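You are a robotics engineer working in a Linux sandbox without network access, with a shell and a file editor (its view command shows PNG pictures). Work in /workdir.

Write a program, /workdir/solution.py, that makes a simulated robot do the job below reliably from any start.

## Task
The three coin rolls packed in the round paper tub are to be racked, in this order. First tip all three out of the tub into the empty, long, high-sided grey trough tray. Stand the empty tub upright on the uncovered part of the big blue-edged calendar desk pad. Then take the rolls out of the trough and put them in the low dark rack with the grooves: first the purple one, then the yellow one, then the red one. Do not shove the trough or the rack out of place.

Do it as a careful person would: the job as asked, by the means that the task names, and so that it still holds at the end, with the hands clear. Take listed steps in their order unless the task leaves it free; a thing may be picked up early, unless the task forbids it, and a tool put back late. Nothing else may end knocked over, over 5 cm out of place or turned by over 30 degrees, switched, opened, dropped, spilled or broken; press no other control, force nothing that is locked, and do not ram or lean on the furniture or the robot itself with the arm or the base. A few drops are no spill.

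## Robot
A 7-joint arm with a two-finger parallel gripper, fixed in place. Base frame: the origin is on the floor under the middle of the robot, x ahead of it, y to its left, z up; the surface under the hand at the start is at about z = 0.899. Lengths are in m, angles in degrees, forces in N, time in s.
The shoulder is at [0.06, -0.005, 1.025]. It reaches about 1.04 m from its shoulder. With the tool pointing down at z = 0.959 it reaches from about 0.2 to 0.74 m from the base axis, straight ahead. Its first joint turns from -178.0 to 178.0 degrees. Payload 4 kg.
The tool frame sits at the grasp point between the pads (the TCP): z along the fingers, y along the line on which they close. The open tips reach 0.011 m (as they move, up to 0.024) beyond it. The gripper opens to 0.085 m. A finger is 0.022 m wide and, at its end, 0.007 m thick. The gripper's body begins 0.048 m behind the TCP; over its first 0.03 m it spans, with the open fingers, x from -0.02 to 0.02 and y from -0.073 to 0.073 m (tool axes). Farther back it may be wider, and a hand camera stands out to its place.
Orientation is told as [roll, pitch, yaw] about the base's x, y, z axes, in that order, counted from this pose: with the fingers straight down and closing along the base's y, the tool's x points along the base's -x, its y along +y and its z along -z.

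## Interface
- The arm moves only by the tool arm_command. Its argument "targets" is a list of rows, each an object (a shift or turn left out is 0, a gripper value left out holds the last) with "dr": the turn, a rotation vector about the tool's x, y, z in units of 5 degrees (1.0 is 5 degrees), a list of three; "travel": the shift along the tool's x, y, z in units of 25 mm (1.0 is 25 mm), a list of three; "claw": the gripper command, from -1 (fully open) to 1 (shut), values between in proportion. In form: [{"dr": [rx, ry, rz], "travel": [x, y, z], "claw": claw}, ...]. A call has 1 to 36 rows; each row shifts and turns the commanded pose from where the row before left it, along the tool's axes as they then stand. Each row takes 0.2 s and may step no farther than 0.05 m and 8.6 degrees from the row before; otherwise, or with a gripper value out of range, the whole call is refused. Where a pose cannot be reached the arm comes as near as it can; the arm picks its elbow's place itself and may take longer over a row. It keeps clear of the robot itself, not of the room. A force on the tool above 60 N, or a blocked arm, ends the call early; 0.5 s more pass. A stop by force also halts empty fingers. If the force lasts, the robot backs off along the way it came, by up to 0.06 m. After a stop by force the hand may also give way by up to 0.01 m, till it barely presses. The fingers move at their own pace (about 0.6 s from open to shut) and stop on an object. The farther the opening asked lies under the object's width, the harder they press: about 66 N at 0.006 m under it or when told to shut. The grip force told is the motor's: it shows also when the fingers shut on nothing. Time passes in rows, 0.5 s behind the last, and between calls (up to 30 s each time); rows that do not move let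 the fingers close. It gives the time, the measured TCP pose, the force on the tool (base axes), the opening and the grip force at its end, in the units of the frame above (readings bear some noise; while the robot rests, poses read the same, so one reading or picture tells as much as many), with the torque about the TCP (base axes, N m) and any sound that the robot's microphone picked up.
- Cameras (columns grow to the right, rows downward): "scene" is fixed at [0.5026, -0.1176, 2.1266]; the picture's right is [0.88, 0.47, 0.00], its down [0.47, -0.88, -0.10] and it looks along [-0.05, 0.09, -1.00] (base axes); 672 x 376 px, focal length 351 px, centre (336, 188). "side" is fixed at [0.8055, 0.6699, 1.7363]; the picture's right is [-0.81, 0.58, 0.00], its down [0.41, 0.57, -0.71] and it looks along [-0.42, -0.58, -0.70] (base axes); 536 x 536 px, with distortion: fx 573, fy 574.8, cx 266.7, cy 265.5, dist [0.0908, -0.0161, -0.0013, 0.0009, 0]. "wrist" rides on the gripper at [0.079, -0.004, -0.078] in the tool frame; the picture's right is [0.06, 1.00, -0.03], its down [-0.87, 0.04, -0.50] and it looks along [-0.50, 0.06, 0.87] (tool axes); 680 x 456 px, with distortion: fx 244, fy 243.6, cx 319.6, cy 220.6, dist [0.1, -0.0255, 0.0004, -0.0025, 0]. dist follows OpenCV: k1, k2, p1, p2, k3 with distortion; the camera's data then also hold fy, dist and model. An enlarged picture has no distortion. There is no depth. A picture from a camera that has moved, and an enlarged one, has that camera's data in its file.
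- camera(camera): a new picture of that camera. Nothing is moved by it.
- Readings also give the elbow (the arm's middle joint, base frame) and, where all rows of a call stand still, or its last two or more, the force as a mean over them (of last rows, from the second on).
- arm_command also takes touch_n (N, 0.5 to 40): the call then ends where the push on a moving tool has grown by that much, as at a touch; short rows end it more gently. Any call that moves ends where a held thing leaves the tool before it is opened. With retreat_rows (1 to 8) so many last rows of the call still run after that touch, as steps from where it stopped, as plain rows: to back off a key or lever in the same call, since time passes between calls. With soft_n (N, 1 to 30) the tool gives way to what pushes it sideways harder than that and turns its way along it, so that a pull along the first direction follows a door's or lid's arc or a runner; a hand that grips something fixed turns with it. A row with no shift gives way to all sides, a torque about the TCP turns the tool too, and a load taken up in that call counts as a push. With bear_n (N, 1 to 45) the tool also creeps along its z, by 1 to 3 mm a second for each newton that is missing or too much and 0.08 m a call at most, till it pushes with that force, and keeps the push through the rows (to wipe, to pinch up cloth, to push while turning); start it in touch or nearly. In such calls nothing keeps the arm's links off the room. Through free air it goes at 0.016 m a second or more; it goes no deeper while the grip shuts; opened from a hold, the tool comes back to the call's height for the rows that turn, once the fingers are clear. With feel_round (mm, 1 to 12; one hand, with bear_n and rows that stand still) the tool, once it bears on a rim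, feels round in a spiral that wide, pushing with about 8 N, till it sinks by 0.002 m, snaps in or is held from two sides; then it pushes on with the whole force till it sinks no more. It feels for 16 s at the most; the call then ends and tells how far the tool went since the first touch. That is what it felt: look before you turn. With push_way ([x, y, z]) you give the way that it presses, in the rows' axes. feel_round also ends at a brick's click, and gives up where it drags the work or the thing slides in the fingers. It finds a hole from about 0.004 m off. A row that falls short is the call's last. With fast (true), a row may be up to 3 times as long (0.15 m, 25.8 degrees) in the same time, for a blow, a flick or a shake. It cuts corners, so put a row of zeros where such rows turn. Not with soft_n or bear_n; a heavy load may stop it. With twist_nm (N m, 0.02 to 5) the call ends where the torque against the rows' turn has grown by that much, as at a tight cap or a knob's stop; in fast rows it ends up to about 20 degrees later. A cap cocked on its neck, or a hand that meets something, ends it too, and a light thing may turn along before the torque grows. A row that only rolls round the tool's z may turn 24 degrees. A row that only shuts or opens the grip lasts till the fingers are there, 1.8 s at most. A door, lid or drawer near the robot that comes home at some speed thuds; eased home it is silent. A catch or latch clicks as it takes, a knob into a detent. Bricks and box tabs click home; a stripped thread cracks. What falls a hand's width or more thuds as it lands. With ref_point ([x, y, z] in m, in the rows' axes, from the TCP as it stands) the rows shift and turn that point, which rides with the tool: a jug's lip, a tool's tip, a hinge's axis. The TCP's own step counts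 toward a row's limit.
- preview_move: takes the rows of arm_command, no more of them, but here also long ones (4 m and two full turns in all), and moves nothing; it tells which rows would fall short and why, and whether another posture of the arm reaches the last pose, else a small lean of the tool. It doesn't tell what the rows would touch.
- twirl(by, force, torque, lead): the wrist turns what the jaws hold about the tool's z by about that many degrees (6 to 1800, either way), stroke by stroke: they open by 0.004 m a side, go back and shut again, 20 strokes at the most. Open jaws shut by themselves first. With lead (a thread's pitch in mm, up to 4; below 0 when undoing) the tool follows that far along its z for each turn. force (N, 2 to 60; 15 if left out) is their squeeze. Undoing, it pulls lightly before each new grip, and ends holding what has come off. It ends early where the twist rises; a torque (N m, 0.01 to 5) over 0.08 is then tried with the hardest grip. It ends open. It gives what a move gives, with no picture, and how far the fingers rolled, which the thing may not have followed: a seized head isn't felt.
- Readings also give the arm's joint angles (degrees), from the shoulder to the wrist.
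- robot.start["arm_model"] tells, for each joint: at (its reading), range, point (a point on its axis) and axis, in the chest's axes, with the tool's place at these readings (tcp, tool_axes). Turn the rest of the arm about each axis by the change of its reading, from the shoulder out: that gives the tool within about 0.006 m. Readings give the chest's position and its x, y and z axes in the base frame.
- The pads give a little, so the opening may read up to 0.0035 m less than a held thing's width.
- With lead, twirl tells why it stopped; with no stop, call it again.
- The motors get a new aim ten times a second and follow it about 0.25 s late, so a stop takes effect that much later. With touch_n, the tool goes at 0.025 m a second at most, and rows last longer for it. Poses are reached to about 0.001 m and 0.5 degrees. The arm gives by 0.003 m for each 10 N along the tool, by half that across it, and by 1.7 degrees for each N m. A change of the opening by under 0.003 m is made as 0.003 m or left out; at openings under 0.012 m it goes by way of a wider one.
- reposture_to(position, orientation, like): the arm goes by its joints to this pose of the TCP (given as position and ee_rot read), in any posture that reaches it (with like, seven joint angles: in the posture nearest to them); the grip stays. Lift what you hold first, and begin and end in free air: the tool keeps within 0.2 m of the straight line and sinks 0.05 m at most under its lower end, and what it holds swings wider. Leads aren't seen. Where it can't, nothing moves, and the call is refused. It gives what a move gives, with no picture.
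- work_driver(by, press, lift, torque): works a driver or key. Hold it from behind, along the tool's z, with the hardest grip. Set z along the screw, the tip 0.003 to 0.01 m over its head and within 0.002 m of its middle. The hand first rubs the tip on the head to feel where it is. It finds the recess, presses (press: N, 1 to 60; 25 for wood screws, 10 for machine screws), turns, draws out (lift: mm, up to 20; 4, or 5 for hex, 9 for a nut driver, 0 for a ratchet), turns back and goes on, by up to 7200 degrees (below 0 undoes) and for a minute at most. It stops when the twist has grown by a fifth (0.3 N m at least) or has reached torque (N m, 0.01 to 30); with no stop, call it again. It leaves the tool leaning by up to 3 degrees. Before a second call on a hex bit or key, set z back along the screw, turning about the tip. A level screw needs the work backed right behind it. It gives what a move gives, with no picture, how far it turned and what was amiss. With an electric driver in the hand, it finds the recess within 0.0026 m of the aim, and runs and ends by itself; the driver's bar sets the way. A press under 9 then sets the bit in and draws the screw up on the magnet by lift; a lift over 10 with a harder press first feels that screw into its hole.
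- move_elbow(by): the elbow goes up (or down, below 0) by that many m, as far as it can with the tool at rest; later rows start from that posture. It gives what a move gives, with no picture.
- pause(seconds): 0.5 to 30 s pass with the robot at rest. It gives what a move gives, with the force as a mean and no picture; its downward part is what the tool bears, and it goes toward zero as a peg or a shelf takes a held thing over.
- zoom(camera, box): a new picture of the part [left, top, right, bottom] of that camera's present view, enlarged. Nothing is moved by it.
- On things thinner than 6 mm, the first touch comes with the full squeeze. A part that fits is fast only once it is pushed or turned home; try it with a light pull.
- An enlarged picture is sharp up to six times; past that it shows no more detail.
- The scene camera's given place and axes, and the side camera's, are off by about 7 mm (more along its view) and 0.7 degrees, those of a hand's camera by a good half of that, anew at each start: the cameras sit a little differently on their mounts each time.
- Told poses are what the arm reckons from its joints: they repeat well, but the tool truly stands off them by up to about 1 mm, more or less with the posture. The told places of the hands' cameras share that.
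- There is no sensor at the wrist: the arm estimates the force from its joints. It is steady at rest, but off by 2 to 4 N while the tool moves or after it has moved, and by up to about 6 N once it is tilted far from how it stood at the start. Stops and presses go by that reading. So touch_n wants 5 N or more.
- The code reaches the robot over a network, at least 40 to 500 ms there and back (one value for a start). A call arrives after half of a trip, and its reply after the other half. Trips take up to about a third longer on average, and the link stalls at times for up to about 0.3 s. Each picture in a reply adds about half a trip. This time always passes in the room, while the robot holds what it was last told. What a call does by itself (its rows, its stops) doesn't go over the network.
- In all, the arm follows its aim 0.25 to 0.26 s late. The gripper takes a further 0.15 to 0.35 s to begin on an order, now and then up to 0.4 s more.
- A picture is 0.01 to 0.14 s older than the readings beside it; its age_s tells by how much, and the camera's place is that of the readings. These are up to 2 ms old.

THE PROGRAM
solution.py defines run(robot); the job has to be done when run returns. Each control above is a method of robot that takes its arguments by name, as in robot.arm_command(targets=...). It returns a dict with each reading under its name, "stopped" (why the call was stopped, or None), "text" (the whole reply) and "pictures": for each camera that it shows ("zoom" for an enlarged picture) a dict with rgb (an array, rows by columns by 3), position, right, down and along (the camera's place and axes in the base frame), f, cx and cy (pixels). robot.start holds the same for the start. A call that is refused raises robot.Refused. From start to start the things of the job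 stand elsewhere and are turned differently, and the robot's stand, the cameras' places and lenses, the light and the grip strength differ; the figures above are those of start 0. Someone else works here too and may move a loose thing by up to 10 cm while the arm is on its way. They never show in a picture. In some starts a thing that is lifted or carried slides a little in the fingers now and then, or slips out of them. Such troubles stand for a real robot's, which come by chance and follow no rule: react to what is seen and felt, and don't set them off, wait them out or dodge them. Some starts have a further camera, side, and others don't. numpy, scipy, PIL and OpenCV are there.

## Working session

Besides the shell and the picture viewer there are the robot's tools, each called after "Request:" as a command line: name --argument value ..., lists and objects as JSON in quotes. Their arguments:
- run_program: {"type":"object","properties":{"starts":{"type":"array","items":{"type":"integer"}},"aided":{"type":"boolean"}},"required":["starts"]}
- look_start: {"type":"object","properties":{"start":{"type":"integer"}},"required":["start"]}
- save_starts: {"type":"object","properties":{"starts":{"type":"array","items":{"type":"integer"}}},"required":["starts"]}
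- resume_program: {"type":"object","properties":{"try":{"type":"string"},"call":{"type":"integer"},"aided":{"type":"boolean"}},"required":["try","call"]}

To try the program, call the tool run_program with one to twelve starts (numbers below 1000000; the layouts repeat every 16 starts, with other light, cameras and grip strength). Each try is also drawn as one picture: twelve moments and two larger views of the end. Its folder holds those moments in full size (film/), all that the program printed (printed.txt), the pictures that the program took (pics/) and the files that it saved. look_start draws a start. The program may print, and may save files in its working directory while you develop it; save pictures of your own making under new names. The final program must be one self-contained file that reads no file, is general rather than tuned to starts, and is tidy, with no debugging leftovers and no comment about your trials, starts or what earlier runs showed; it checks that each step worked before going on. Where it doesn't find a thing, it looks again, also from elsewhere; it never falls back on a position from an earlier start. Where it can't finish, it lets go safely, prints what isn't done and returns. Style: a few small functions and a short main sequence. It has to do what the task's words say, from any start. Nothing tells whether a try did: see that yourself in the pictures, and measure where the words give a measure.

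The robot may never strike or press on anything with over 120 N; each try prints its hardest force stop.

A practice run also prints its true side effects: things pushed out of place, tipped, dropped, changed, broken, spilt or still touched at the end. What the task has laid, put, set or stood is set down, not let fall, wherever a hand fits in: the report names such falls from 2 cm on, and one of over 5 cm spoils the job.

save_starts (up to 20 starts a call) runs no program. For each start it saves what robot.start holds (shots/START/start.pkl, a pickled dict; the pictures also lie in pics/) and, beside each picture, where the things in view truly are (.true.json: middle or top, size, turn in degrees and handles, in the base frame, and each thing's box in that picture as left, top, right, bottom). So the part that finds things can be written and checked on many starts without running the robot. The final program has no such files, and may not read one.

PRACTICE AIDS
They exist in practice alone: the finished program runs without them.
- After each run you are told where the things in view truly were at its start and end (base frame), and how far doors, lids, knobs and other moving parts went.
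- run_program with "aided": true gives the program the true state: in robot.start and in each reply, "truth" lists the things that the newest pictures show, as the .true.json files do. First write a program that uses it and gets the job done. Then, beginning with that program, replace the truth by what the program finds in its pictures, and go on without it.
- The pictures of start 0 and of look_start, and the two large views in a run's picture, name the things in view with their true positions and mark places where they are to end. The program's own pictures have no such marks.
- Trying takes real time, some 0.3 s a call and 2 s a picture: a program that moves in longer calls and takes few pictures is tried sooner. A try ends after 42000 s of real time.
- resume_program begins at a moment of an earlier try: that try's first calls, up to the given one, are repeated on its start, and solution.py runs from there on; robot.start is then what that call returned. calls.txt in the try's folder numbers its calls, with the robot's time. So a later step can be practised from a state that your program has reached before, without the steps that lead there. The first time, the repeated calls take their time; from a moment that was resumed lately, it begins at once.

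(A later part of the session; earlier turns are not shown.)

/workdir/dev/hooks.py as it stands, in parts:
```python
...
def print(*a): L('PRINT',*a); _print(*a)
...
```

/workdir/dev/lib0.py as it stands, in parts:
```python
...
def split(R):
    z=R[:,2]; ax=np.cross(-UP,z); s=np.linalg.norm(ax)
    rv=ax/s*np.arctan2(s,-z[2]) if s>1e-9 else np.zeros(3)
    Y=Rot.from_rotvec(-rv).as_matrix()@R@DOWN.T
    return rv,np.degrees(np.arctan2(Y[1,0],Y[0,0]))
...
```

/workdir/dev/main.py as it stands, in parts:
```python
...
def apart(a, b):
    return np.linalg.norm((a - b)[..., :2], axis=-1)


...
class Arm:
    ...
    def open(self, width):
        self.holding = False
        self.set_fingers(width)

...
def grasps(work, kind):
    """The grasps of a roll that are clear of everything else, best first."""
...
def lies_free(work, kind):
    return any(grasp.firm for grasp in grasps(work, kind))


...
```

Request:
run_program --starts '[310001,45,53,64,72,73,147,86,85]' --aided true

```text
start 310001: the program ran to its end; ended at 283 s after 182 calls; force stops 0; side effects: none; picture: runs/059_start310001/film.png
truly, at the start (base frame, m): paper tub middle [0.531, 0.15, 0.933], turned -77.0 degrees; narrow tray middle [0.468, -0.068, 0.922], turned -7.0 degrees; desk pad top [0.536, 0.336, 0.901], turned -94.0 degrees; two euro coin roll middle [0.545, 0.153, 0.915], turned 103.0 degrees; coin roll tray middle [0.393, -0.59, 0.907], turned 98.0 degrees; one euro coin roll middle [0.518, 0.147, 0.914], turned 103.0 degrees; five cent coin roll middle [0.53, 0.15, 0.933], turned -77.0 degrees; player card middle [0.601, -0.083, 0.946], turned -88.0 degrees; player card middle [0.637, -0.082, 0.946], turned -88.0 degrees; zero key middle [0.599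, -0.179, 0.917], slid to -0.0 (shut 0.0, open 0.002); ok key middle [0.646, 0.041, 0.931], slid to -0.0 (shut 0.0, open 0.002); player card middle [0.673, -0.081, 0.946], turned -88.0 degrees; comma key middle [0.597, -0.206, 0.917], slid to -0.0 (shut 0.0, open 0.002); one key middle [0.625, -0.181, 0.917], slid to -0.0 (shut 0.0, open 0.002); equals key middle [0.595, -0.234, 0.917], slid to -0.0 (shut 0.0, open 0.002); pay out key middle [0.65, 0.092, 0.931], slid to -0.0 (shut 0.0, open 0.002)
truly, at the end (base frame, m): paper tub middle [0.573, 0.36, 0.936], turned -130.0 degrees; narrow tray middle [0.468, -0.068, 0.922], turned -8.0 degrees; desk pad top [0.536, 0.336, 0.901], turned -94.0 degrees; two euro coin roll middle [0.389, -0.535, 0.915], turned 8.0 degrees; coin roll tray middle [0.393, -0.59, 0.907], turned 98.0 degrees; one euro coin roll middle [0.392, -0.574, 0.914], turned 8.0 degrees; five cent coin roll middle [0.396, -0.609, 0.913], turned 8.0 degrees; desk bell middle [0.567, -0.745, 0.923], turned -94.0 degrees; receipt pad middle [0.607, -0.565, 0.901], turned -109.0 degrees; rubber stamp middle [0.72, -0.651, 0.937], turned -86.0 degrees; ink pad middle [0.696, -0.765, 0.906], turned -94.0 degrees; ten euro banknote middle [0.619, -0.332, 0.903], its own corners [[0.554, -0.362, 0.902], [0.681, -0.368, 0.902], [0.685, -0.301, 0.902], [0.558, -0.295, 0.902]], 100% lying open; plus key middle [0.593, -0.262, 0.917], slid to -0.0 (shut 0.0, open 0.002); minus key middle [0.619, -0.264, 0.917], slid to -0.0 (shut 0.0, open 0.002)
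truly, parts that move: zero key slides from 0 (shut) to 2 (open) mm: -0 at the start, -0 to -0 on the way, -0 at the end; ok key slides from 0 (shut) to 2 (open) mm: -0 at the start, -0 to -0 on the way, -0 at the end; comma key slides from 0 (shut) to 2 (open) mm: -0 at the start, -0 to -0 on the way, -0 at the end; one key slides from 0 (shut) to 2 (open) mm: -0 at the start, -0 to -0 on the way, -0 at the end; equals key slides from 0 (shut) to 2 (open) mm: -0 at the start, -0 to -0 on the way, -0 at the end; pay out key slides from 0 (shut) to 2 (open) mm: -0 at the start, -0 to -0 on the way, -0 at the end; plus five key slides from 0 (shut) to 2 (open) mm: -0 at the start, -0 to -0 on the way, -0 at the end; plus ten key slides from 0 (shut) to 2 (open) mm: -0 at the start, -0 to -0 on the way, -0 at the end

start 45: the program ran to its end; ended at 364 s after 231 calls; force stops 0; side effects: none; picture: runs/059_start45/film.png
truly, at the start (base frame, m): paper tub middle [0.447, 0.193, 0.931], turned -99.0 degrees; narrow tray middle [0.439, -0.038, 0.921], turned 1.0 degrees; desk pad top [0.442, 0.385, 0.899], turned -87.0 degrees; two euro coin roll middle [0.464, 0.191, 0.913], turned 81.0 degrees; coin roll tray middle [0.444, -0.43, 0.905], turned 80.0 degrees; one euro coin roll middle [0.43, 0.196, 0.912], turned 77.0 degrees; five cent coin roll middle [0.445, 0.194, 0.928], turned -100.0 degrees; player card middle [0.581, -0.009, 0.944], turned -87.0 degrees; ok key middle [0.591, 0.108, 0.93], slid to -0.0 (shut 0.0, open 0.002); player card middle [0.617, -0.007, 0.944], turned -87.0 degrees; pay out key middle [0.588, 0.16, 0.93], slid to -0.0 (shut 0.0, open 0.002); plus ten key middle [0.629, 0.11, 0.93], slid to -0.0 (shut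 0.0, open 0.002); plus five key middle [0.626, 0.162, 0.93], slid to -0.0 (shut 0.0, open 0.002); player card middle [0.653, -0.005, 0.944], turned -87.0 degrees; zero key middle [0.576, -0.116, 0.916], slid to -0.0 (shut 0.0, open 0.002); one key middle [0.601, -0.114, 0.916], slid to -0.0 (shut 0.0, open 0.002)
truly, at the end (base frame, m): paper tub middle [0.429, 0.395, 0.934], turned -109.0 degrees; narrow tray middle [0.443, -0.037, 0.921], turned 0.0 degrees; desk pad top [0.442, 0.385, 0.899], turned -87.0 degrees; two euro coin roll middle [0.447, -0.411, 0.914], turned -10.0 degrees; coin roll tray middle [0.444, -0.43, 0.905], turned 80.0 degrees; one euro coin roll middle [0.456, -0.37, 0.913], turned -10.0 degrees; five cent coin roll middle [0.436, -0.484, 0.912], turned 170.0 degrees; ten euro banknote middle [0.616, -0.264, 0.901], its own corners [[0.556, -0.303, 0.901], [0.683, -0.292, 0.901], [0.677, -0.226, 0.901], [0.55, -0.236, 0.901]], 100% lying open; receipt pad middle [0.663, -0.516, 0.899], turned -103.0 degrees; plus key middle [0.581, -0.199, 0.916], slid to -0.0 (shut 0.0, open 0.002); minus key middle [0.607, -0.198, 0.916], slid to -0.0 (shut 0.0, open 0.002); equals key middle [0.579, -0.171, 0.916], slid to -0.0 (shut 0.0, open 0.002); bell button middle [0.621, -0.681, 0.956], slid to -0.0 (shut 0.0, open 0.005); times key middle [0.632, -0.196, 0.916], slid to -0.0 (shut 0.0, open 0.002); three key middle [0.605, -0.17, 0.916], slid to -0.0 (shut 0.0, open 0.002); comma key middle [0.577, -0.144, 0.916], slid to -0.0 (shut 0.0, open 0.002)
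truly, parts that move: ok key slides from 0 (shut) to 2 (open) mm: -0 at the start, -0 to -0 on the way, -0 at the end; pay out key slides from 0 (shut) to 2 (open) mm: -0 at the start, -0 to -0 on the way, -0 at the end; plus ten key slides from 0 (shut) to 2 (open) mm: -0 at the start, -0 to -0 on the way, -0 at the end; plus five key slides from 0 (shut) to 2 (open) mm: -0 at the start, -0 to -0 on the way, -0 at the end; zero key slides from 0 (shut) to 2 (open) mm: -0 at the start, -0 to -0 on the way, -0 at the end; one key slides from 0 (shut) to 2 (open) mm: -0 at the start, -0 to -0 on the way, -0 at the end; comma key slides from 0 (shut) to 2 (open) mm: -0 at the start, -0 to -0 on the way, -0 at the end; equals key slides from 0 (shut) to 2 (open) mm: -0 at the start, -0 to -0 on the way, -0 at the end
What the hand held slipped out at 168 s.

start 53: the program ran to its end; ended at 328 s after 230 calls; force stops 0; side effects: none; picture: runs/059_start53/film.png
truly, at the start (base frame, m): paper tub middle [0.499, 0.175, 0.93], turned -83.0 degrees; narrow tray middle [0.398, -0.088, 0.92], turned -177.0 degrees; desk pad top [0.501, 0.358, 0.898], turned -93.0 degrees; two euro coin roll middle [0.513, 0.173, 0.912], turned 95.0 degrees; coin roll tray middle [0.405, -0.419, 0.904], turned -102.0 degrees; one euro coin roll middle [0.486, 0.173, 0.911], turned 97.0 degrees; five cent coin roll middle [0.494, 0.177, 0.932], turned 90.0 degrees; pay out key middle [0.62, 0.117, 0.929], slid to -0.0 (shut 0.0, open 0.002); ok key middle [0.617, 0.065, 0.929], slid to -0.0 (shut 0.0, open 0.002); player card middle [0.594, -0.049, 0.943], turned -93.0 degrees; plus five key middle [0.658, 0.115, 0.929], slid to -0.0 (shut 0.0, open 0.002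); plus ten key middle [0.655, 0.063, 0.929], slid to -0.0 (shut 0.0, open 0.002); player card middle [0.63, -0.051, 0.943], turned -93.0 degrees
truly, at the end (base frame, m): paper tub middle [0.511, 0.366, 0.933], turned -124.0 degrees; narrow tray middle [0.398, -0.089, 0.92], turned -177.0 degrees; desk pad top [0.501, 0.358, 0.898], turned -93.0 degrees; two euro coin roll middle [0.408, -0.404, 0.913], turned -12.0 degrees; coin roll tray middle [0.405, -0.419, 0.904], turned -102.0 degrees; one euro coin roll middle [0.4, -0.438, 0.912], turned -12.0 degrees; five cent coin roll middle [0.417, -0.364, 0.911], turned -12.0 degrees; plus key middle [0.557, -0.229, 0.915], slid to -0.0 (shut 0.0, open 0.002); ten euro banknote middle [0.6, -0.307, 0.9], its own corners [[0.535, -0.339, 0.9], [0.662, -0.342, 0.9], [0.664, -0.275, 0.9], [0.537, -0.272, 0.9]], 100% lying open; minus key middle [0.583, -0.232, 0.915], slid to -0.0 (shut 0.0, open 0.002); equals key middle [0.56, -0.201, 0.915], slid to -0.0 (shut 0.0, open 0.002); three key middle [0.586, -0.204, 0.915], slid to -0.0 (shut 0.0, open 0.002); times key middle [0.609, -0.235, 0.915], slid to -0.0 (shut 0.0, open 0.002); comma key middle [0.563, -0.173, 0.915], slid to -0.0 (shut 0.0, open 0.002); receipt pad middle [0.593, -0.6, 0.898], turned -139.0 degrees; six key middle [0.612, -0.207, 0.915], slid to -0.0 (shut 0.0, open 0.002)
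truly, parts that move: pay out key slides from 0 (shut) to 2 (open) mm: -0 at the start, -0 to -0 on the way, -0 at the end; ok key slides from 0 (shut) to 2 (open) mm: -0 at the start, -0 to -0 on the way, -0 at the end; plus five key slides from 0 (shut) to 2 (open) mm: -0 at the start, -0 to -0 on the way, -0 at the end; plus ten key slides from 0 (shut) to 2 (open) mm: -0 at the start, -0 to -0 on the way, -0 at the end; zero key slides from 0 (shut) to 2 (open) mm: -0 at the start, -0 to -0 on the way, -0 at the end; comma key slides from 0 (shut) to 2 (open) mm: -0 at the start, -0 to -0 on the way, -0 at the end; equals key slides from 0 (shut) to 2 (open) mm: -0 at the start, -0 to -0 on the way, -0 at the end; plus key slides from 0 (shut) to 2 (open) mm: -0 at the start, -0 to -0 on the way, -0 at the end

start 64: the program ran to its end; ended at 325 s after 251 calls; force stops 0; side effects: none; picture: runs/059_start64/film.png
truly, at the start (base frame, m): paper tub middle [0.472, 0.217, 0.934], turned -92.0 degrees; narrow tray middle [0.402, 0.0, 0.924], turned 16.0 degrees; desk pad top [0.463, 0.399, 0.902], turned -88.0 degrees; two euro coin roll middle [0.488, 0.218, 0.916], turned 94.0 degrees; coin roll tray middle [0.441, -0.396, 0.908], turned 87.0 degrees; one euro coin roll middle [0.457, 0.218, 0.915], turned -87.0 degrees; five cent coin roll middle [0.471, 0.217, 0.933], turned -86.0 degrees; player card middle [0.558, 0.021, 0.947], turned -99.0 degrees; zero key middle [0.582, -0.105, 0.919], slid to -0.0 (shut 0.0, open 0.002); comma key middle [0.583, -0.133, 0.919], slid to -0.0 (shut 0.0, open 0.002); equals key middle [0.584, -0.161, 0.919], slid to -0.0 (shut 0.0, open 0.002); plus key middle [0.585, -0.189, 0.919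], slid to -0.0 (shut 0.0, open 0.002); player card middle [0.594, 0.015, 0.947], turned -99.0 degrees; one key middle [0.608, -0.105, 0.919], slid to -0.0 (shut 0.0, open 0.002); two key middle [0.609, -0.133, 0.919], slid to -0.0 (shut 0.0, open 0.002); three key middle [0.61, -0.161, 0.919], slid to -0.0 (shut 0.0, open 0.002)
truly, at the end (base frame, m): paper tub middle [0.478, 0.424, 0.937], turned -127.0 degrees; narrow tray middle [0.402, -0.001, 0.924], turned 16.0 degrees; desk pad top [0.463, 0.399, 0.902], turned -88.0 degrees; two euro coin roll middle [0.44, -0.381, 0.917], turned -2.0 degrees; coin roll tray middle [0.441, -0.396, 0.908], turned 87.0 degrees; one euro coin roll middle [0.439, -0.452, 0.915], turned 178.0 degrees; five cent coin roll middle [0.444, -0.338, 0.914], turned 178.0 degrees; ten euro banknote middle [0.619, -0.255, 0.904], its own corners [[0.557, -0.292, 0.903], [0.684, -0.285, 0.903], [0.68, -0.218, 0.903], [0.554, -0.226, 0.903]], 100% lying open; plus key middle [0.585, -0.189, 0.919], slid to -0.0 (shut 0.0, open 0.002); minus key middle [0.611, -0.189, 0.919], slid to -0.0 (shut 0.0, open 0.002); equals key middle [0.584, -0.161, 0.919], slid to -0.0 (shut 0.0, open 0.002); receipt pad middle [0.646, -0.556, 0.902], turned -103.0 degrees; three key middle [0.61, -0.161, 0.919], slid to -0.0 (shut 0.0, open 0.002); times key middle [0.637, -0.188, 0.919], slid to -0.0 (shut 0.0, open 0.002); comma key middle [0.583, -0.133, 0.919], slid to -0.0 (shut 0.0, open 0.002); six key middle [0.636, -0.16, 0.919], slid to -0.0 (shut 0.0, open 0.002)
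truly, parts that move: zero key slides from 0 (shut) to 2 (open) mm: -0 at the start, -0 to -0 on the way, -0 at the end; comma key slides from 0 (shut) to 2 (open) mm: -0 at the start, -0 to -0 on the way, -0 at the end; equals key slides from 0 (shut) to 2 (open) mm: -0 at the start, -0 to -0 on the way, -0 at the end; plus key slides from 0 (shut) to 2 (open) mm: -0 at the start, -0 to -0 on the way, -0 at the end; one key slides from 0 (shut) to 2 (open) mm: -0 at the start, -0 to -0 on the way, -0 at the end; two key slides from 0 (shut) to 2 (open) mm: -0 at the start, -0 to -0 on the way, -0 at the end; three key slides from 0 (shut) to 2 (open) mm: -0 at the start, -0 to -0 on the way, -0 at the end; pay out key slides from 0 (shut) to 2 (open) mm: -0 at the start, -0 to -0 on the way, -0 at the end
What the hand held slipped out at 219 s.

start 72: the program ran to its end; ended at 310 s after 203 calls; force stops 0; side effects: none; picture: runs/059_start72/film.png
truly, at the start (base frame, m): paper tub middle [0.5, 0.171, 0.942], turned -106.0 degrees; narrow tray middle [0.415, -0.054, 0.932], turned -168.0 degrees; desk pad top [0.49, 0.355, 0.91], turned -89.0 degrees; two euro coin roll middle [0.514, 0.168, 0.924], turned 74.0 degrees; coin roll tray middle [0.385, -0.404, 0.916], turned -68.0 degrees; one euro coin roll middle [0.486, 0.175, 0.923], turned 74.0 degrees; five cent coin roll middle [0.498, 0.172, 0.942], turned -106.0 degrees; player card middle [0.573, -0.061, 0.955], turned -78.0 degrees; zero key middle [0.599, -0.152, 0.927], slid to -0.0 (shut 0.0, open 0.002); comma key middle [0.599, -0.18, 0.927], slid to -0.0 (shut 0.0, open 0.002); player card middle [0.608, -0.054, 0.955], turned -78.0 degrees; equals key middle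 [0.599, -0.208, 0.927], slid to -0.0 (shut 0.0, open 0.002); plus key middle [0.6, -0.236, 0.927], slid to -0.0 (shut 0.0, open 0.002); one key middle [0.625, -0.152, 0.927], slid to -0.0 (shut 0.0, open 0.002); two key middle [0.625, -0.18, 0.927], slid to -0.0 (shut 0.0, open 0.002); three key middle [0.625, -0.208, 0.927], slid to -0.0 (shut 0.0, open 0.002)
truly, at the end (base frame, m): paper tub middle [0.509, 0.37, 0.945], turned -129.0 degrees; narrow tray middle [0.415, -0.056, 0.932], turned -169.0 degrees; desk pad top [0.49, 0.355, 0.91], turned -89.0 degrees; two euro coin roll middle [0.378, -0.392, 0.924], turned 22.0 degrees; coin roll tray middle [0.385, -0.404, 0.916], turned -68.0 degrees; one euro coin roll middle [0.391, -0.423, 0.923], turned -159.0 degrees; five cent coin roll middle [0.364, -0.352, 0.922], turned -158.0 degrees; plus key middle [0.6, -0.236, 0.927], slid to -0.0 (shut 0.0, open 0.002); ten euro banknote middle [0.632, -0.303, 0.912], its own corners [[0.57, -0.339, 0.911], [0.697, -0.334, 0.911], [0.695, -0.267, 0.911], [0.568, -0.272, 0.911]], 100% lying open; equals key middle [0.599, -0.208, 0.927], slid to -0.0 (shut 0.0, open 0.002); minus key middle [0.626, -0.236, 0.927], slid to -0.0 (shut 0.0, open 0.002); comma key middle [0.599, -0.18, 0.927], slid to -0.0 (shut 0.0, open 0.002); receipt pad middle [0.67, -0.533, 0.91], turned -46.0 degrees; three key middle [0.625, -0.208, 0.927], slid to -0.0 (shut 0.0, open 0.002); times key middle [0.652, -0.236, 0.927], slid to -0.0 (shut 0.0, open 0.002); zero key middle [0.599, -0.152, 0.927], slid to -0.0 (shut 0.0, open 0.002)
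truly, parts that move: zero key slides from 0 (shut) to 2 (open) mm: -0 at the start, -0 to -0 on the way, -0 at the end; comma key slides from 0 (shut) to 2 (open) mm: -0 at the start, -0 to -0 on the way, -0 at the end; equals key slides from 0 (shut) to 2 (open) mm: -0 at the start, -0 to -0 on the way, -0 at the end; plus key slides from 0 (shut) to 2 (open) mm: -0 at the start, -0 to -0 on the way, -0 at the end; one key slides from 0 (shut) to 2 (open) mm: -0 at the start, -0 to -0 on the way, -0 at the end; two key slides from 0 (shut) to 2 (open) mm: -0 at the start, -0 to -0 on the way, -0 at the end; three key slides from 0 (shut) to 2 (open) mm: -0 at the start, -0 to -0 on the way, -0 at the end; pay out key slides from 0 (shut) to 2 (open) mm: -0 at the start, -0 to -0 on the way, -0 at the end

start 73: the program ran to its end; ended at 327 s after 206 calls; force stops 0; side effects: none; picture: runs/059_start73/film.png
truly, at the start (base frame, m): paper tub middle [0.493, 0.175, 0.927], turned -78.0 degrees; narrow tray middle [0.493, -0.052, 0.917], turned 12.0 degrees; desk pad top [0.478, 0.354, 0.895], turned -83.0 degrees; two euro coin roll middle [0.507, 0.178, 0.909], turned 102.0 degrees; coin roll tray middle [0.502, -0.405, 0.901], turned 88.0 degrees; one euro coin roll middle [0.479, 0.172, 0.908], turned 102.0 degrees; five cent coin roll middle [0.49, 0.174, 0.927], turned -78.0 degrees; player card middle [0.641, -0.031, 0.94], turned -83.0 degrees; ok key middle [0.643, 0.086, 0.926], slid to -0.0 (shut 0.0, open 0.002); pay out key middle [0.637, 0.138, 0.926], slid to -0.0 (shut 0.0, open 0.002); player card middle [0.676, -0.027, 0.94], turned -83.0 degrees; plus ten key middle [0.681, 0.091, 0.926], slid to -0.0 (shut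 0.0, open 0.002); zero key middle [0.636, -0.129, 0.912], slid to -0.0 (shut 0.0, open 0.002); plus five key middle [0.675, 0.142, 0.926], slid to -0.0 (shut 0.0, open 0.002); player card middle [0.712, -0.023, 0.94], turned -83.0 degrees; comma key middle [0.64, -0.157, 0.912], slid to -0.0 (shut 0.0, open 0.002)
truly, at the end (base frame, m): paper tub middle [0.461, 0.384, 0.93], turned -120.0 degrees; narrow tray middle [0.494, -0.056, 0.917], turned 13.0 degrees; desk pad top [0.478, 0.354, 0.895], turned -83.0 degrees; two euro coin roll middle [0.502, -0.386, 0.91], turned -2.0 degrees; coin roll tray middle [0.502, -0.405, 0.901], turned 88.0 degrees; one euro coin roll middle [0.5, -0.466, 0.909], turned -2.0 degrees; five cent coin roll middle [0.501, -0.424, 0.908], turned 178.0 degrees; plus key middle [0.647, -0.212, 0.912], slid to -0.0 (shut 0.0, open 0.002); ten euro banknote middle [0.692, -0.284, 0.897], its own corners [[0.634, -0.326, 0.897], [0.759, -0.308, 0.897], [0.75, -0.241, 0.897], [0.624, -0.26, 0.897]], 100% lying open; equals key middle [0.643, -0.184, 0.912], slid to -0.0 (shut 0.0, open 0.002); minus key middle [0.673, -0.209, 0.912], slid to -0.0 (shut 0.0, open 0.002); comma key middle [0.64, -0.157, 0.912], slid to -0.0 (shut 0.0, open 0.002); three key middle [0.669, -0.181, 0.912], slid to -0.0 (shut 0.0, open 0.002); times key middle [0.698, -0.206, 0.912], slid to -0.0 (shut 0.0, open 0.002); receipt pad middle [0.693, -0.599, 0.895], turned -89.0 degrees; two key middle [0.665, -0.153, 0.912], slid to -0.0 (shut 0.0, open 0.002)
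truly, parts that move: ok key slides from 0 (shut) to 2 (open) mm: -0 at the start, -0 to -0 on the way, -0 at the end; pay out key slides from 0 (shut) to 2 (open) mm: -0 at the start, -0 to -0 on the way, -0 at the end; plus ten key slides from 0 (shut) to 2 (open) mm: -0 at the start, -0 to -0 on the way, -0 at the end; zero key slides from 0 (shut) to 2 (open) mm: -0 at the start, -0 to -0 on the way, -0 at the end; plus five key slides from 0 (shut) to 2 (open) mm: -0 at the start, -0 to -0 on the way, -0 at the end; comma key slides from 0 (shut) to 2 (open) mm: -0 at the start, -0 to -0 on the way, -0 at the end; one key slides from 0 (shut) to 2 (open) mm: -0 at the start, -0 to -0 on the way, -0 at the end; equals key slides from 0 (shut) to 2 (open) mm: -0 at the start, -0 to -0 on the way, -0 at the end

start 147: the program ran to its end; ended at 514 s after 346 calls; force stops 0; side effects: none; picture: runs/059_start147/film.png
truly, at the start (base frame, m): paper tub middle [0.535, 0.14, 0.938], turned -99.0 degrees; narrow tray middle [0.482, -0.081, 0.927], turned -6.0 degrees; desk pad top [0.56, 0.327, 0.906], turned -95.0 degrees; two euro coin roll middle [0.553, 0.137, 0.92], turned 86.0 degrees; coin roll tray middle [0.416, -0.57, 0.912], turned 71.0 degrees; one euro coin roll middle [0.522, 0.142, 0.919], turned 81.0 degrees; five cent coin roll middle [0.535, 0.14, 0.936], turned -95.0 degrees; equals key middle [0.61, -0.244, 0.922], slid to -0.0 (shut 0.0, open 0.002); plus key middle [0.607, -0.272, 0.922], slid to -0.0 (shut 0.0, open 0.002); comma key middle [0.612, -0.216, 0.922], slid to -0.0 (shut 0.0, open 0.002); zero key middle [0.615, -0.188, 0.922], slid to -0.0 (shut 0.0, open 0.002); three key middle [0.636, -0.246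, 0.922], slid to -0.0 (shut 0.0, open 0.002); minus key middle [0.633, -0.274, 0.922], slid to -0.0 (shut 0.0, open 0.002); player card middle [0.626, -0.076, 0.951], turned -95.0 degrees; two key middle [0.638, -0.218, 0.922], slid to -0.0 (shut 0.0, open 0.002); one key middle [0.641, -0.19, 0.922], slid to -0.0 (shut 0.0, open 0.002)
truly, at the end (base frame, m): paper tub middle [0.571, 0.356, 0.941], turned -130.0 degrees; narrow tray middle [0.481, -0.082, 0.927], turned -6.0 degrees; desk pad top [0.56, 0.327, 0.906], turned -95.0 degrees; two euro coin roll middle [0.423, -0.552, 0.92], turned -19.0 degrees; coin roll tray middle [0.415, -0.571, 0.912], turned 71.0 degrees; one euro coin roll middle [0.43, -0.522, 0.919], turned 161.0 degrees; five cent coin roll middle [0.447, -0.484, 0.918], turned 161.0 degrees; bell button middle [0.574, -0.754, 0.963], slid to -0.0 (shut 0.0, open 0.005); receipt pad middle [0.622, -0.633, 0.906], turned -83.0 degrees; desk bell middle [0.574, -0.754, 0.928], turned -95.0 degrees; ten euro banknote middle [0.633, -0.341, 0.908], its own corners [[0.567, -0.371, 0.907], [0.694, -0.379, 0.907], [0.698, -0.312, 0.907], [0.572, -0.304, 0.907]], 100% lying open; plus key middle [0.607, -0.272, 0.922], slid to -0.0 (shut 0.0, open 0.002); rubber stamp middle [0.728, -0.663, 0.942], turned -87.0 degrees; minus key middle [0.633, -0.274, 0.922], slid to -0.0 (shut 0.0, open 0.002); ink pad middle [0.702, -0.776, 0.911], turned -95.0 degrees; equals key middle [0.61, -0.244, 0.922], slid to -0.0 (shut 0.0, open 0.002)
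truly, parts that move: equals key slides from 0 (shut) to 2 (open) mm: -0 at the start, -0 to -0 on the way, -0 at the end; plus key slides from 0 (shut) to 2 (open) mm: -0 at the start, -0 to -0 on the way, -0 at the end; comma key slides from 0 (shut) to 2 (open) mm: -0 at the start, -0 to -0 on the way, -0 at the end; zero key slides from 0 (shut) to 2 (open) mm: -0 at the start, -0 to -0 on the way, -0 at the end; three key slides from 0 (shut) to 2 (open) mm: -0 at the start, -0 to -0 on the way, -0 at the end; minus key slides from 0 (shut) to 2 (open) mm: -0 at the start, -0 to -0 on the way, -0 at the end; two key slides from 0 (shut) to 2 (open) mm: -0 at the start, -0 to -0 on the way, -0 at the end; one key slides from 0 (shut) to 2 (open) mm: -0 at the start, -0 to -0 on the way, -0 at the end
What the hand held slipped out at 244 s.
What the hand held slipped out at 400 s.
What the hand held slipped out at 432 s.
What the hand held slipped out at 461 s.

start 86: the program ran to its end; ended at 345 s after 228 calls; force stops 0; side effects: none; picture: runs/059_start86/film.png
truly, at the start (base frame, m): paper tub middle [0.524, 0.119, 0.935], turned -86.0 degrees; narrow tray middle [0.345, -0.193, 0.925], turned -16.0 degrees; desk pad top [0.54, 0.303, 0.903], turned -97.0 degrees; two euro coin roll middle [0.538, 0.12, 0.917], turned 94.0 degrees; coin roll tray middle [0.382, -0.561, 0.909], turned 98.0 degrees; one euro coin roll middle [0.511, 0.118, 0.916], turned 94.0 degrees; five cent coin roll middle [0.522, 0.119, 0.935], turned -86.0 degrees; pay out key middle [0.643, 0.055, 0.934], slid to -0.0 (shut 0.0, open 0.002); ok key middle [0.636, 0.003, 0.934], slid to -0.0 (shut 0.0, open 0.002); player card middle [0.605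, -0.11, 0.948], turned -97.0 degrees; plus five key middle [0.68, 0.05, 0.934], slid to -0.0 (shut 0.0, open 0.002); plus ten key middle [0.674, -0.002, 0.934], slid to -0.0 (shut 0.0, open 0.002); player card middle [0.641, -0.115, 0.948], turned -97.0 degrees
truly, at the end (base frame, m): paper tub middle [0.538, 0.324, 0.938], turned -134.0 degrees; narrow tray middle [0.344, -0.196, 0.925], turned -17.0 degrees; desk pad top [0.54, 0.303, 0.903], turned -97.0 degrees; two euro coin roll middle [0.378, -0.533, 0.918], turned 8.0 degrees; coin roll tray middle [0.381, -0.556, 0.909], turned 98.0 degrees; one euro coin roll middle [0.376, -0.505, 0.917], turned 8.0 degrees; five cent coin roll middle [0.369, -0.458, 0.915], turned -172.0 degrees; receipt pad middle [0.575, -0.588, 0.903], turned -141.0 degrees; bell button middle [0.524, -0.778, 0.96], slid to -0.0 (shut 0.0, open 0.005); desk bell middle [0.524, -0.778, 0.926], turned -97.0 degrees; ten euro banknote middle [0.594, -0.368, 0.905], its own corners [[0.528, -0.395, 0.905], [0.654, -0.407, 0.905], [0.661, -0.34, 0.905], [0.534, -0.328, 0.905]], 100% lying open; plus key middle [0.553, -0.294, 0.92], slid to -0.0 (shut 0.0, open 0.002); minus key middle [0.579, -0.296, 0.92], slid to -0.0 (shut 0.0, open 0.002); rubber stamp middle [0.681, -0.692, 0.939], turned -89.0 degrees; equals key middle [0.556, -0.266, 0.92], slid to -0.0 (shut 0.0, open 0.002); times key middle [0.605, -0.299, 0.92], slid to -0.0 (shut 0.0, open 0.002)
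truly, parts that move: pay out key slides from 0 (shut) to 2 (open) mm: -0 at the start, -0 to -0 on the way, -0 at the end; ok key slides from 0 (shut) to 2 (open) mm: -0 at the start, -0 to -0 on the way, -0 at the end; plus five key slides from 0 (shut) to 2 (open) mm: -0 at the start, -0 to -0 on the way, -0 at the end; plus ten key slides from 0 (shut) to 2 (open) mm: -0 at the start, -0 to -0 on the way, -0 at the end; zero key slides from 0 (shut) to 2 (open) mm: -0 at the start, -0 to -0 on the way, -0 at the end; comma key slides from 0 (shut) to 2 (open) mm: -0 at the start, -0 to -0 on the way, -0 at the end; equals key slides from 0 (shut) to 2 (open) mm: -0 at the start, -0 to -0 on the way, -0 at the end; plus key slides from 0 (shut) to 2 (open) mm: -0 at the start, -0 to -0 on the way, -0 at the end

start 85: the program ran to its end; ended at 311 s after 230 calls; force stops 0; side effects: none; picture: runs/059_start85/film.png
truly, at the start (base frame, m): paper tub middle [0.499, 0.175, 0.93], turned -83.0 degrees; narrow tray middle [0.398, -0.088, 0.92], turned -177.0 degrees; desk pad top [0.501, 0.358, 0.898], turned -93.0 degrees; two euro coin roll middle [0.513, 0.173, 0.912], turned 95.0 degrees; coin roll tray middle [0.405, -0.419, 0.904], turned -102.0 degrees; one euro coin roll middle [0.486, 0.173, 0.911], turned 97.0 degrees; five cent coin roll middle [0.495, 0.177, 0.932], turned 90.0 degrees; mug middle [0.412, 0.628, 0.94], turned 126.0 degrees; desk pad middle [0.551, 0.531, 0.897], turned -93.0 degrees; pay out key middle [0.62, 0.117, 0.929], slid to -0.0 (shut 0.0, open 0.002); tally sheet middle [0.381, 0.636, 0.899], its own corners [[0.331, 0.712, 0.899], [0.326, 0.564, 0.899], [0.431, 0.56, 0.899], [0.436, 0.708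, 0.899]], 100% lying open
truly, at the end (base frame, m): paper tub middle [0.53, 0.386, 0.933], turned -123.0 degrees; narrow tray middle [0.396, -0.091, 0.92], turned -177.0 degrees; desk pad top [0.501, 0.358, 0.898], turned -93.0 degrees; two euro coin roll middle [0.41, -0.401, 0.913], turned -12.0 degrees; coin roll tray middle [0.405, -0.42, 0.904], turned -102.0 degrees; one euro coin roll middle [0.401, -0.437, 0.912], turned -12.0 degrees; five cent coin roll middle [0.424, -0.33, 0.911], turned -12.0 degrees; plus key middle [0.557, -0.229, 0.915], slid to -0.0 (shut 0.0, open 0.002); ten euro banknote middle [0.6, -0.307, 0.9], its own corners [[0.535, -0.339, 0.9], [0.662, -0.342, 0.9], [0.664, -0.275, 0.9], [0.537, -0.272, 0.9]], 100% lying open; minus key middle [0.583, -0.232, 0.915], slid to -0.0 (shut 0.0, open 0.002); equals key middle [0.56, -0.201, 0.915], slid to -0.0 (shut 0.0, open 0.002); times key middle [0.609, -0.235, 0.915], slid to -0.0 (shut 0.0, open 0.002); three key middle [0.586, -0.204, 0.915], slid to -0.0 (shut 0.0, open 0.002); receipt pad middle [0.593, -0.6, 0.898], turned -139.0 degrees; comma key middle [0.563, -0.173, 0.915], slid to -0.0 (shut 0.0, open 0.002); six key middle [0.612, -0.207, 0.915], slid to -0.0 (shut 0.0, open 0.002)
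truly, parts that move: pay out key slides from 0 (shut) to 2 (open) mm: -0 at the start, -0 to -0 on the way, -0 at the end; plus five key slides from 0 (shut) to 2 (open) mm: -0 at the start, -0 to -0 on the way, -0 at the end; ok key slides from 0 (shut) to 2 (open) mm: -0 at the start, -0 to -0 on the way, -0 at the end; plus ten key slides from 0 (shut) to 2 (open) mm: -0 at the start, -0 to -0 on the way, -0 at the end; zero key slides from 0 (shut) to 2 (open) mm: -0 at the start, -0 to -0 on the way, -0 at the end; comma key slides from 0 (shut) to 2 (open) mm: -0 at the start, -0 to -0 on the way, -0 at the end; equals key slides from 0 (shut) to 2 (open) mm: -0 at the start, -0 to -0 on the way, -0 at the end; one key slides from 0 (shut) to 2 (open) mm: -0 at the start, -0 to -0 on the way, -0 at the end
```

```bash
cd /workdir && cp dev/main.py solution.py; python dev/sm.py 059
```

```text
== 059_start147
 57.5 NUDGED bias -18
141.7 E grasps purple 18 (TIP, open 3, held, ([ 0., 0., 25.]), lean 0, wrist -3) in trough [(p, [-97, 26, 17], 69), (y, [-68, 13, 16], 68), (r, [-126, 32, 15], 69)]
141.7 E grasps red 2 (TIP, open 3, held, ([12. , 0. , 25.3]), lean 0, wrist 1) in trough [(p, [-97, 26, 17], 69), (y, [-68, 13, 16], 68), (r, [-126, 32, 15], 69)]
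179.5 NUDGED aside yellow
207.7 NUDGED take True tip w 0.026 g 32.3 F [0.2, -1.3, 0.6]
213.3 NUDGED drawn purple
244.1     moved purple [0.449, -0.143, 0.977] -> [0.433, -0.396, 0.916] yaw -21.0 tilt 169
244.1   #148 arm_co 13 [0.4377, -0.4377, 0.9935] w 0.0 g 67 F [-0.2, -0.1, 0.3] STOP stopped in row 11: the held thing left the tool; the commanded pose is now the measured one
244.1 PRINT What the hand held slipped out at 244 s.
398.1 NUDGED take True tip w 0.022 g 39.5 F [-0.5, -1.0, -0.4]
400.5     moved red [0.437, -0.203, 0.918] -> [0.441, -0.181, 0.918] yaw 152.0 tilt 120
400.5   #260 arm_co 7 [0.4366, -0.1618, 0.9452] w 0.0177 g 0 F [-1.7, -0.8, 1.5] STOP stopped in row 7: the held thing left the tool; the commanded pose is now the measured one
400.5 PRINT What the hand held slipped out at 400 s.
402.8 NUDGED drawn red
431.9     moved red [0.44, -0.181, 0.977] -> [0.438, -0.307, 0.914] yaw 155.0 tilt 179
431.9   #286 arm_co 11 [0.443, -0.3336, 0.9961] w 0.0 g 63 F [-0.2, -0.2, -0.3] STOP stopped in row 6: the held thing left the tool; the commanded pose is now the measured one
431.9 PRINT What the hand held slipped out at 432 s.
461.3   #309 arm_co 5 [0.4375, -0.3073, 0.9947] w 0.058 g 0 F [-0.6, -0.3, -0.3] STOP stopped in row 5: the held thing left the tool; the commanded pose is now the measured one
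461.3 PRINT What the hand held slipped out at 461 s.
513.5 real 520 grip 84 tilts 1 1 5 80 98 113 5 5 5 5 refused 0 previews 1 {'trough': (2.0, 0.95), 'tub': (0.3, 1.0), 'rack': (1.4, 1.0), 'roll1': (1.6, 1.0), 'roll2': (0.9, 0.78)}
== 059_start310001
 53.4 NUDGED bias 14
142.8 E grasps purple 104 (side, open 14, held, ([ 0., 0., 18.]), lean 0, wrist 10) in trough [(p, [-105, 36, 17], 83), (y, [16, 16, 16], 57), (r, [-129, -13, 15], 103)]
282.8 real 308 grip 89 tilts 1 1 3 80 99 114 9 9 9 9 refused 1 previews 2 {'trough': (2.4, 0.79), 'tub': (0.5, 0.89), 'rack': (1.3, 0.96), 'roll1': (0.9, 1.0), 'roll2': (0.9, 0.74)}
== 059_start45
 61.6 NUDGED bias -13
145.9 E grasps purple 52 (TIP, open 3, held, ([ 0., 0., 25.]), lean 24, wrist -13) in trough [(p, [-26, 29, 17], 69), (y, [-57, 22, 16], 70), (r, [-78, 32, 15], 69)]
145.9 E grasps yellow 0 None in trough [(p, [-26, 29, 17], 69), (y, [-57, 22, 16], 70), (r, [-78, 32, 15], 69)]
145.9 E grasps red 14 (TIP, open 3, held, ([-12. ,  0. , 25.3]), lean 24, wrist -1) in trough [(p, [-26, 29, 17], 69), (y, [-57, 22, 16], 70), (r, [-78, 32, 15], 69)]
166.7 NUDGED take True tip w 0.0244 g 16.3 F [1.9, -0.9, 4.7]
168.0     moved purple [0.414, -0.062, 0.913] -> [0.416, -0.057, 0.913] yaw -21.0 tilt 146
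168.0   #97 arm_co 8 [0.421, -0.0403, 0.943] w 0.0229 g 0 F [1.5, -1.5, 0.0] STOP stopped in row 3: the held thing left the tool; the commanded pose is now the measured one
168.0 PRINT What the hand held slipped out at 168 s.
170.2 NUDGED drawn purple
178.5 E grasps yellow 0 None in trough [(p, [-20, 27, 17], 68), (y, [-56, 22, 16], 69), (r, [-78, 32, 15], 69)]
198.9 NUDGED take True tip w 0.026 g 17.8 F [0.2, 0.0, -1.5]
204.7 NUDGED drawn purple
363.6 real 380 grip 26 tilts 0 14 15 81 98 113 13 13 13 11 refused 1 previews 1 {'trough': (1.2, 0.85), 'tub': (0.5, 0.97), 'rack': (0.9, 1.0), 'roll1': (1.0, 1.0), 'roll2': (1.0, 0.99)}
== 059_start53
 52.5 NUDGED bias -18
130.6 E grasps purple 510 (end, open 14, held, ([ 0. , 0. , 13.8]), lean 0, wrist -84) in trough [(p, [-48, -4, 17], 72), (y, [-137, 30, 16], 90), (r, [-85, 1, 15], 72)]
175.4 E grasps yellow 18 (TIP, open 3, held, ([ 0. , 0. , 25.2]), lean 44, wrist 37) in trough [(p, [-315, 10, 17], 74), (y, [-134, 30, 16], 90), (r, [-82, 1, 15], 72)]
203.4 NUDGED aside red
231.1 NUDGED take True tip w 0.0224 g 19.8 F [-1.3, 0.7, 3.3]
236.2 NUDGED drawn yellow
327.6 real 354 grip 66 tilts 0 0 1 81 99 114 1 1 1 1 refused 0 previews 1 {'trough': (1.9, 0.83), 'tub': (0.5, 1.0), 'rack': (0.9, 1.0), 'roll1': (1.1, 0.97), 'roll2': (1.0, 0.92)}
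== 059_start64
 49.2 NUDGED bias -18
131.9 E grasps purple 178 (side, open 14, held, ([ 0., 0., 18.]), lean 0, wrist -14) in trough [(p, [78, -35, 17], 73), (y, [-107, 24, 16], 73), (r, [-128, 34, 15], 72)]
172.7 E grasps yellow 48 (TIP, open 3, held, ([ 0. , 0. , 25.2]), lean 24, wrist 15) in trough [(p, [-377, 76, 17], 71), (y, [-108, 24, 16], 72), (r, [-129, 33, 15], 72)]
172.7 E grasps red 0 None in trough [(p, [-377, 76, 17], 71), (y, [-108, 24, 16], 72), (r, [-129, 33, 15], 72)]
190.3 NUDGED take True tip w 0.0224 g 17.2 F [-1.6, -0.5, 2.2]
195.5 NUDGED drawn yellow
219.2   #154 arm_co 4 [0.4009, -0.0798, 0.9905] w 0.0 g 24 F [0.9, -1.7, 0.4] STOP stopped in row 4: the held thing left the tool; the commanded pose is now the measured one
219.2 PRINT What the hand held slipped out at 219 s.
280.0 NUDGED take True tip w 0.0203 g 16.4 F [-1.3, -1.3, 2.6]
284.9 NUDGED drawn red
324.6 real 357 grip 31 tilts 0 0 3 79 93 113 6 6 6 6 refused 0 previews 1 {'trough': (1.6, 0.9), 'tub': (2.0, 1.0), 'rack': (1.4, 1.0), 'roll1': (2.6, 0.92), 'roll2': (2.4, 0.82)}
== 059_start72
 52.9 NUDGED bias 14
134.6 E grasps purple 476 (end, open 14, held, ([ 0. , 0. , 13.8]), lean 0, wrist -50) in trough [(p, [-80, -7, 17], 100), (y, [-112, -16, 16], 97), (r, [-138, -31, 15], 94)]
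236.3 E grasps red 12 (TIP, open 3, held, ([ 0. , 0. , 25.3]), lean 44, wrist 34) in trough [(p, [-322, 104, 17], 100), (y, [-355, 99, 16], 99), (r, [-137, -30, 15], 90)]
254.7 NUDGED take True tip w 0.02 g 17.3 F [2.4, 0.3, 1.3]
260.3 NUDGED drawn red
310.0 real 332 grip 26 tilts 0 0 0 80 98 113 2 2 2 2 refused 0 previews 1 {'trough': (1.4, 0.94), 'tub': (0.7, 0.96), 'rack': (0.9, 0.99), 'roll1': (1.7, 0.97), 'roll2': (0.9, 0.81)}
== 059_start73
 61.9 NUDGED bias -13
148.4 E grasps purple 146 (end, open 14, held, ([ 6. , 0. , 13.8]), lean 0, wrist -55) in trough [(p, [-116, 12, 17], 93), (y, [-83, 18, 16], 89), (r, [-139, 27, 15], 88)]
246.3 E grasps red 12 (TIP, open 3, held, ([ 0. , 0. , 25.3]), lean 44, wrist 35) in trough [(p, [-329, 64, 17], 76), (y, [-407, 84, 16], 76), (r, [-138, 26, 15], 91)]
267.0 NUDGED take True tip w 0.02 g 21.0 F [-2.1, 2.5, 3.2]
273.2 NUDGED drawn red
326.7 real 351 grip 76 tilts 0 0 3 80 98 113 8 11 10 10 refused 1 previews 1 {'trough': (2.6, 0.97), 'tub': (1.4, 1.0), 'rack': (1.0, 1.0), 'roll1': (1.5, 0.81), 'roll2': (1.6, 0.69)}
== 059_start85
 53.7 NUDGED bias -18
129.9 E grasps purple 18 (TIP, open 3, held, ([ 0., 0., 25.]), lean 44, wrist -5) in trough [(p, [133, -39, 17], 86), (y, [-129, 37, 16], 90), (r, [-8, -16, 15], 52)]
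145.8 NUDGED take True tip w 0.025 g 19.3 F [-0.7, -0.2, -0.8]
151.3 NUDGED drawn purple
204.9 E grasps yellow 36 (TIP, open 3, held, ([ 0. , 0. , 25.2]), lean 34, wrist 38) in trough [(p, [-310, 6, 17], 74), (y, [-129, 38, 16], 90), (r, [-8, -16, 15], 52)]
221.7 NUDGED take True tip w 0.0222 g 18.9 F [1.2, -0.2, -1.9]
227.2 NUDGED drawn yellow
310.7 real 336 grip 34 tilts 0 0 0 80 98 114 1 1 1 1 refused 0 previews 3 {'trough': (1.8, 0.94), 'tub': (1.2, 0.98), 'rack': (1.0, 1.0), 'roll1': (1.5, 0.92), 'roll2': (1.3, 0.75)}
== 059_start86
 62.3 NUDGED bias -13
148.1 E grasps purple 390 (end, open 14, held, ([ 0. , 0. , 13.8]), lean 0, wrist -73) in trough [(p, [-83, 5, 17], 77), (y, [-107, 22, 16], 77), (r, [-132, 25, 15], 83)]
200.8 E grasps yellow 56 (TIP, open 3, held, ([ 0. , 0. , 25.2]), lean 24, wrist 22) in trough [(p, [-330, -135, 17], 114), (y, [-107, 23, 16], 78), (r, [-132, 25, 15], 83)]
200.8 E grasps red 0 None in trough [(p, [-330, -135, 17], 114), (y, [-107, 23, 16], 78), (r, [-132, 25, 15], 83)]
220.2 NUDGED take True tip w 0.0232 g 16.5 F [0.0, -0.1, 2.7]
225.7 NUDGED drawn yellow
295.7 NUDGED take True tip w 0.0207 g 12.9 F [2.2, 0.5, 6.2]
301.1 NUDGED drawn red
336.2     moved rack [0.383, -0.564, 0.909] -> [0.382, -0.558, 0.909] yaw 98.0 tilt 0
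344.4 real 370 grip 70 tilts 1 1 1 80 98 113 2 1 1 1 refused 6 previews 1 {'trough': (2.4, 0.96), 'tub': (1.7, 1.0), 'rack': (0.7, 1.0), 'roll1': (2.1, 0.97), 'roll2': (1.4, 0.89)}
```

```bash
cd /workdir && sed -n '/^# -* the rolls/,$p' dev/main.py | sed -n '95,290p'; awk 'length>120' dev/main.py; grep -n "truth\|open(\"\|open('\|pickle" dev/main.py; python - <<'E'
import ast,re
s=open('/workdir/dev/main.py').read()
t=ast.parse(s)
for n in ast.walk(t):
    if isinstance(n,ast.FunctionDef) and len(re.findall(r'\b'+n.name+r'\b',s))<2: print('unused',n.name)
print(len(s.split('\n')))
E
```

```text
    first = next((g for g in grasps(work, kind)[:200]
                  if arm.fly(raised(backed(g.pose, 0.06), 0.035)) and arm.reaches([g.pose])), None)
    if not first:
        return None
    arm.open(first.opening if first.endwise else 0.07)
    view = work.view()
    for other, sighting in sightings.items():
        centre = work.rolls[other].centre
        second = work.sighting(other, view, centre, 0.03)
        roll, share = fit_roll(other, [sighting, second], work.rest(other, centre)) if second else (None, 0)
        if share > 0.5:
            work.rolls[other] = roll
        elif other is kind:
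            return None
    return next((g for g in grasps(work, kind)
                 if g.pose[1][:, 1] @ first.pose[1][:, 1] > 0.9 and arm.reaches([g.pose])), None)


def take_roll(arm, grasp):
    """Close the hand on a roll, lightly if only the fingertips reach it; tells whether it holds it as planned."""
    arm.open(grasp.opening)
    arm.follow([backed(grasp.pose, 0.06)])
    if arm.feel(grasp.pose) < 0.007:
        arm.follow([grasp.pose])
        if abs(arm.close(0.0 if grasp.firm else grasp.width - 0.0035) - grasp.width) < 0.005:
            return True
    arm.open(grasp.opening)
    arm.follow([backed(arm.pose, 0.02)])
    return False


def at_carrying_height(work, pose):
    return at_height(pose[0], work.counter + CARRYING_HEIGHT), pose[1]


def lay_down(work, kind, grasp, goal):
    """Set the held roll down and note where it is; tells whether it stayed in the hand until then."""
    arm = work.arm
    laid = arm.set_down(goal)
    work.rolls[kind] = work.rolls[kind]._replace(centre=placed(grasp.held, arm.pose))
    arm.follow([backed(arm.pose, 0.02)])
    return laid


def lay_in_rack(work, kind, grasp):
    """Carry the held roll to a groove; tells whether it was set down there."""
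    arm, goal = work.arm, work.arm.taken_at
    if arm.carry([at_carrying_height(work, arm.pose)], step=0.015):
        goal = carry_over_groove(work, kind, grasp)
        if arm.holding and not work.still_there(RACK):
            work.note_rolls(work.locate(RACK), work.places[RACK].foot)
            goal = carry_over_groove(work, kind, grasp)
    return lay_down(work, kind, grasp, goal)


def lay_flat(work, roll):
    """Take a roll that stands on end by its top, and tilt it until it lies down towards the trough's middle."""
    arm, ahead = work.arm, heading(bearing(work.places[TROUGH].foot - roll.centre))
    edge = roll.centre + roll.kind.radius * ahead - (roll.kind.length / 2 - 0.002) * UP
    top = roll.centre + (roll.kind.length / 2 + 0.011) * UP
    R = upright_frame(top, ahead, False)
    tilts = [turn(np.cross(UP, ahead), angle) for angle in (15, 30, 45)]
    width = 2 * roll.kind.radius
    if arm.fly((top + 0.07 * UP, R)) and take_roll(arm, Grasp((top, R), width + 0.02, width, False, None, True)):
        arm.carry([(edge + tilt @ (top + 0.002 * UP - edge), tilt @ R) for tilt in tilts], angle=4)
        arm.open(width + 0.01)


def lay_aside(work, kind, grasp, crowded):
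    """Lay the held roll crosswise in the half of the trough that is away from the crowded spot."""
    arm, (middle, yaw) = work.arm, work.places[TROUGH]
    spots = [middle + along * heading_towards(yaw, middle - crowded) for along in (0.1, 0.04, 0.02, 0)]
    spot = max(spots, key=lambda spot: min([0.059] + [apart(spot, roll.centre) for roll in work.besides(kind)]))
    R = upright_frame(spot, heading(yaw + 90), grasp.endwise)
    goal = at_height(spot, work.rest(kind, spot)) - R @ grasp.held, R
    if arm.carry([at_carrying_height(work, arm.pose)], step=0.015):
        arm.carry(path(arm.pose, at_carrying_height(work, goal)), step=0.03)
    lay_down(work, kind, grasp, goal)


def draw_out(work, roll):
    """Bring the lightly held roll, just off the floor, a little towards the trough's middle."""
    arm, inward = work.arm, work.places[TROUGH].foot - roll.centre
    across = 0.028 * heading_towards(bearing(roll.axis) + 90, inward)
    shift = across + np.clip(roll.axis @ inward, -0.025, 0.025) * at_height(roll.axis, 0)
    p, R = arm.measured()
    if arm.carry([(p + 0.005 * UP + part, R) for part in (0.1 * across, across, shift)], step=0.008):
        arm.feel((p + shift, R))
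    arm.open(2 * roll.kind.radius + 0.003)
    arm.follow([backed(arm.pose, 0.02)])


def make_room(work, kind, sightings):
    """Move one of the rolls round a hemmed-in one: a neighbour that lies free, or else the innermost."""
    crowded, middle = work.rolls[kind].centre, work.places[TROUGH].foot
    near = [roll for roll in map(work.rolls.get, sightings) if apart(roll.centre, crowded) < 0.12]
    free = [roll for roll in near if roll.kind is not kind and lies_free(work, roll.kind)]
    moved = min(free or near, key=lambda roll: apart(roll.centre, middle)).kind
    grasp = choose_grasp(work, moved, sightings)
    if not (grasp and take_roll(work.arm, grasp)):
        return
    if grasp.firm:
        lay_aside(work, moved, grasp, crowded)
    else:
        draw_out(work, work.rolls[moved])


def rack_roll(work, kind):
    """Look and act until the roll has been set down in a groove and is seen lying there."""
    hemmed_in = laid = False
    for _ in range(14):
        sightings = work.find_roll(kind)
        roll = work.rolls[kind]
        if abs(roll.axis[2]) > 0.9:
            lay_flat(work, roll)
        elif laid and work.is_racked(kind):
            return
        elif work.holder(roll.centre) is TROUGH and (hemmed_in or not lies_free(work, kind)):
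            make_room(work, kind, sightings)
            hemmed_in = False
        else:
            grasp = choose_grasp(work, kind, sightings)
            hemmed_in = grasp and not take_roll(work.arm, grasp)
            if work.arm.holding:
                laid = lay_in_rack(work, kind, grasp)
    raise Trouble(f"the {kind.name} roll could not be racked")


def rack_rolls(work):
    """Rack the rolls in their order, then lay back any that the last picture shows out of its groove."""
    work.locate(RACK)
    for kind in KINDS:
        rack_roll(work, kind)
    for kind in KINDS:
        if not work.is_racked(kind):
            rack_roll(work, kind)


# ---------------------------------------------------------------- the job

def run(robot):
    work = Workplace(robot)
    steps = [("measuring the counter", Workplace.survey),
             ("tipping the rolls into the trough", empty_tub),
             ("standing the tub on the desk pad", stand_tub),
             ("racking the rolls", rack_rolls)]
    for done, (_, step) in enumerate(steps):
        try:
            step(work)
        except (Trouble, robot.Refused) as trouble:
            print(f"Stopped: {trouble}. Not done: {', '.join(name for name, _ in steps[done:])}.")
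            break
    if work.arm.holding:
        work.arm.put_back()
    work.arm.rise(work.counter + 0.13)
unused run
1066
```

```bash
cd /workdir && python - <<'E'
s=open('dev/main.py').read()
a='''    near = [roll for roll in map(work.rolls.get, sightings) if apart(roll.centre, crowded) < 0.12]
    free = [roll for roll in near if roll.kind is not kind and lies_free(work, roll.kind)]
    moved = min(free or near, key=lambda roll: apart(roll.centre, middle)).kind
'''
b='''    near = [other for other in sightings if apart(work.rolls[other].centre, crowded) < 0.12 and grasps(work, other)]
    free = [other for other in near if other is not kind and lies_free(work, other)]
    moved = min(free or near, key=lambda other: apart(work.rolls[other].centre, middle), default=kind)
'''
assert a in s
open('dev/main.py','w').write(s.replace(a,b))
E
cp dev/main.py dev/main_v12.py; cp dev/main.py solution.py; python -c "import solution"; rm -rf __pycache__
```

```text
(no output)
```

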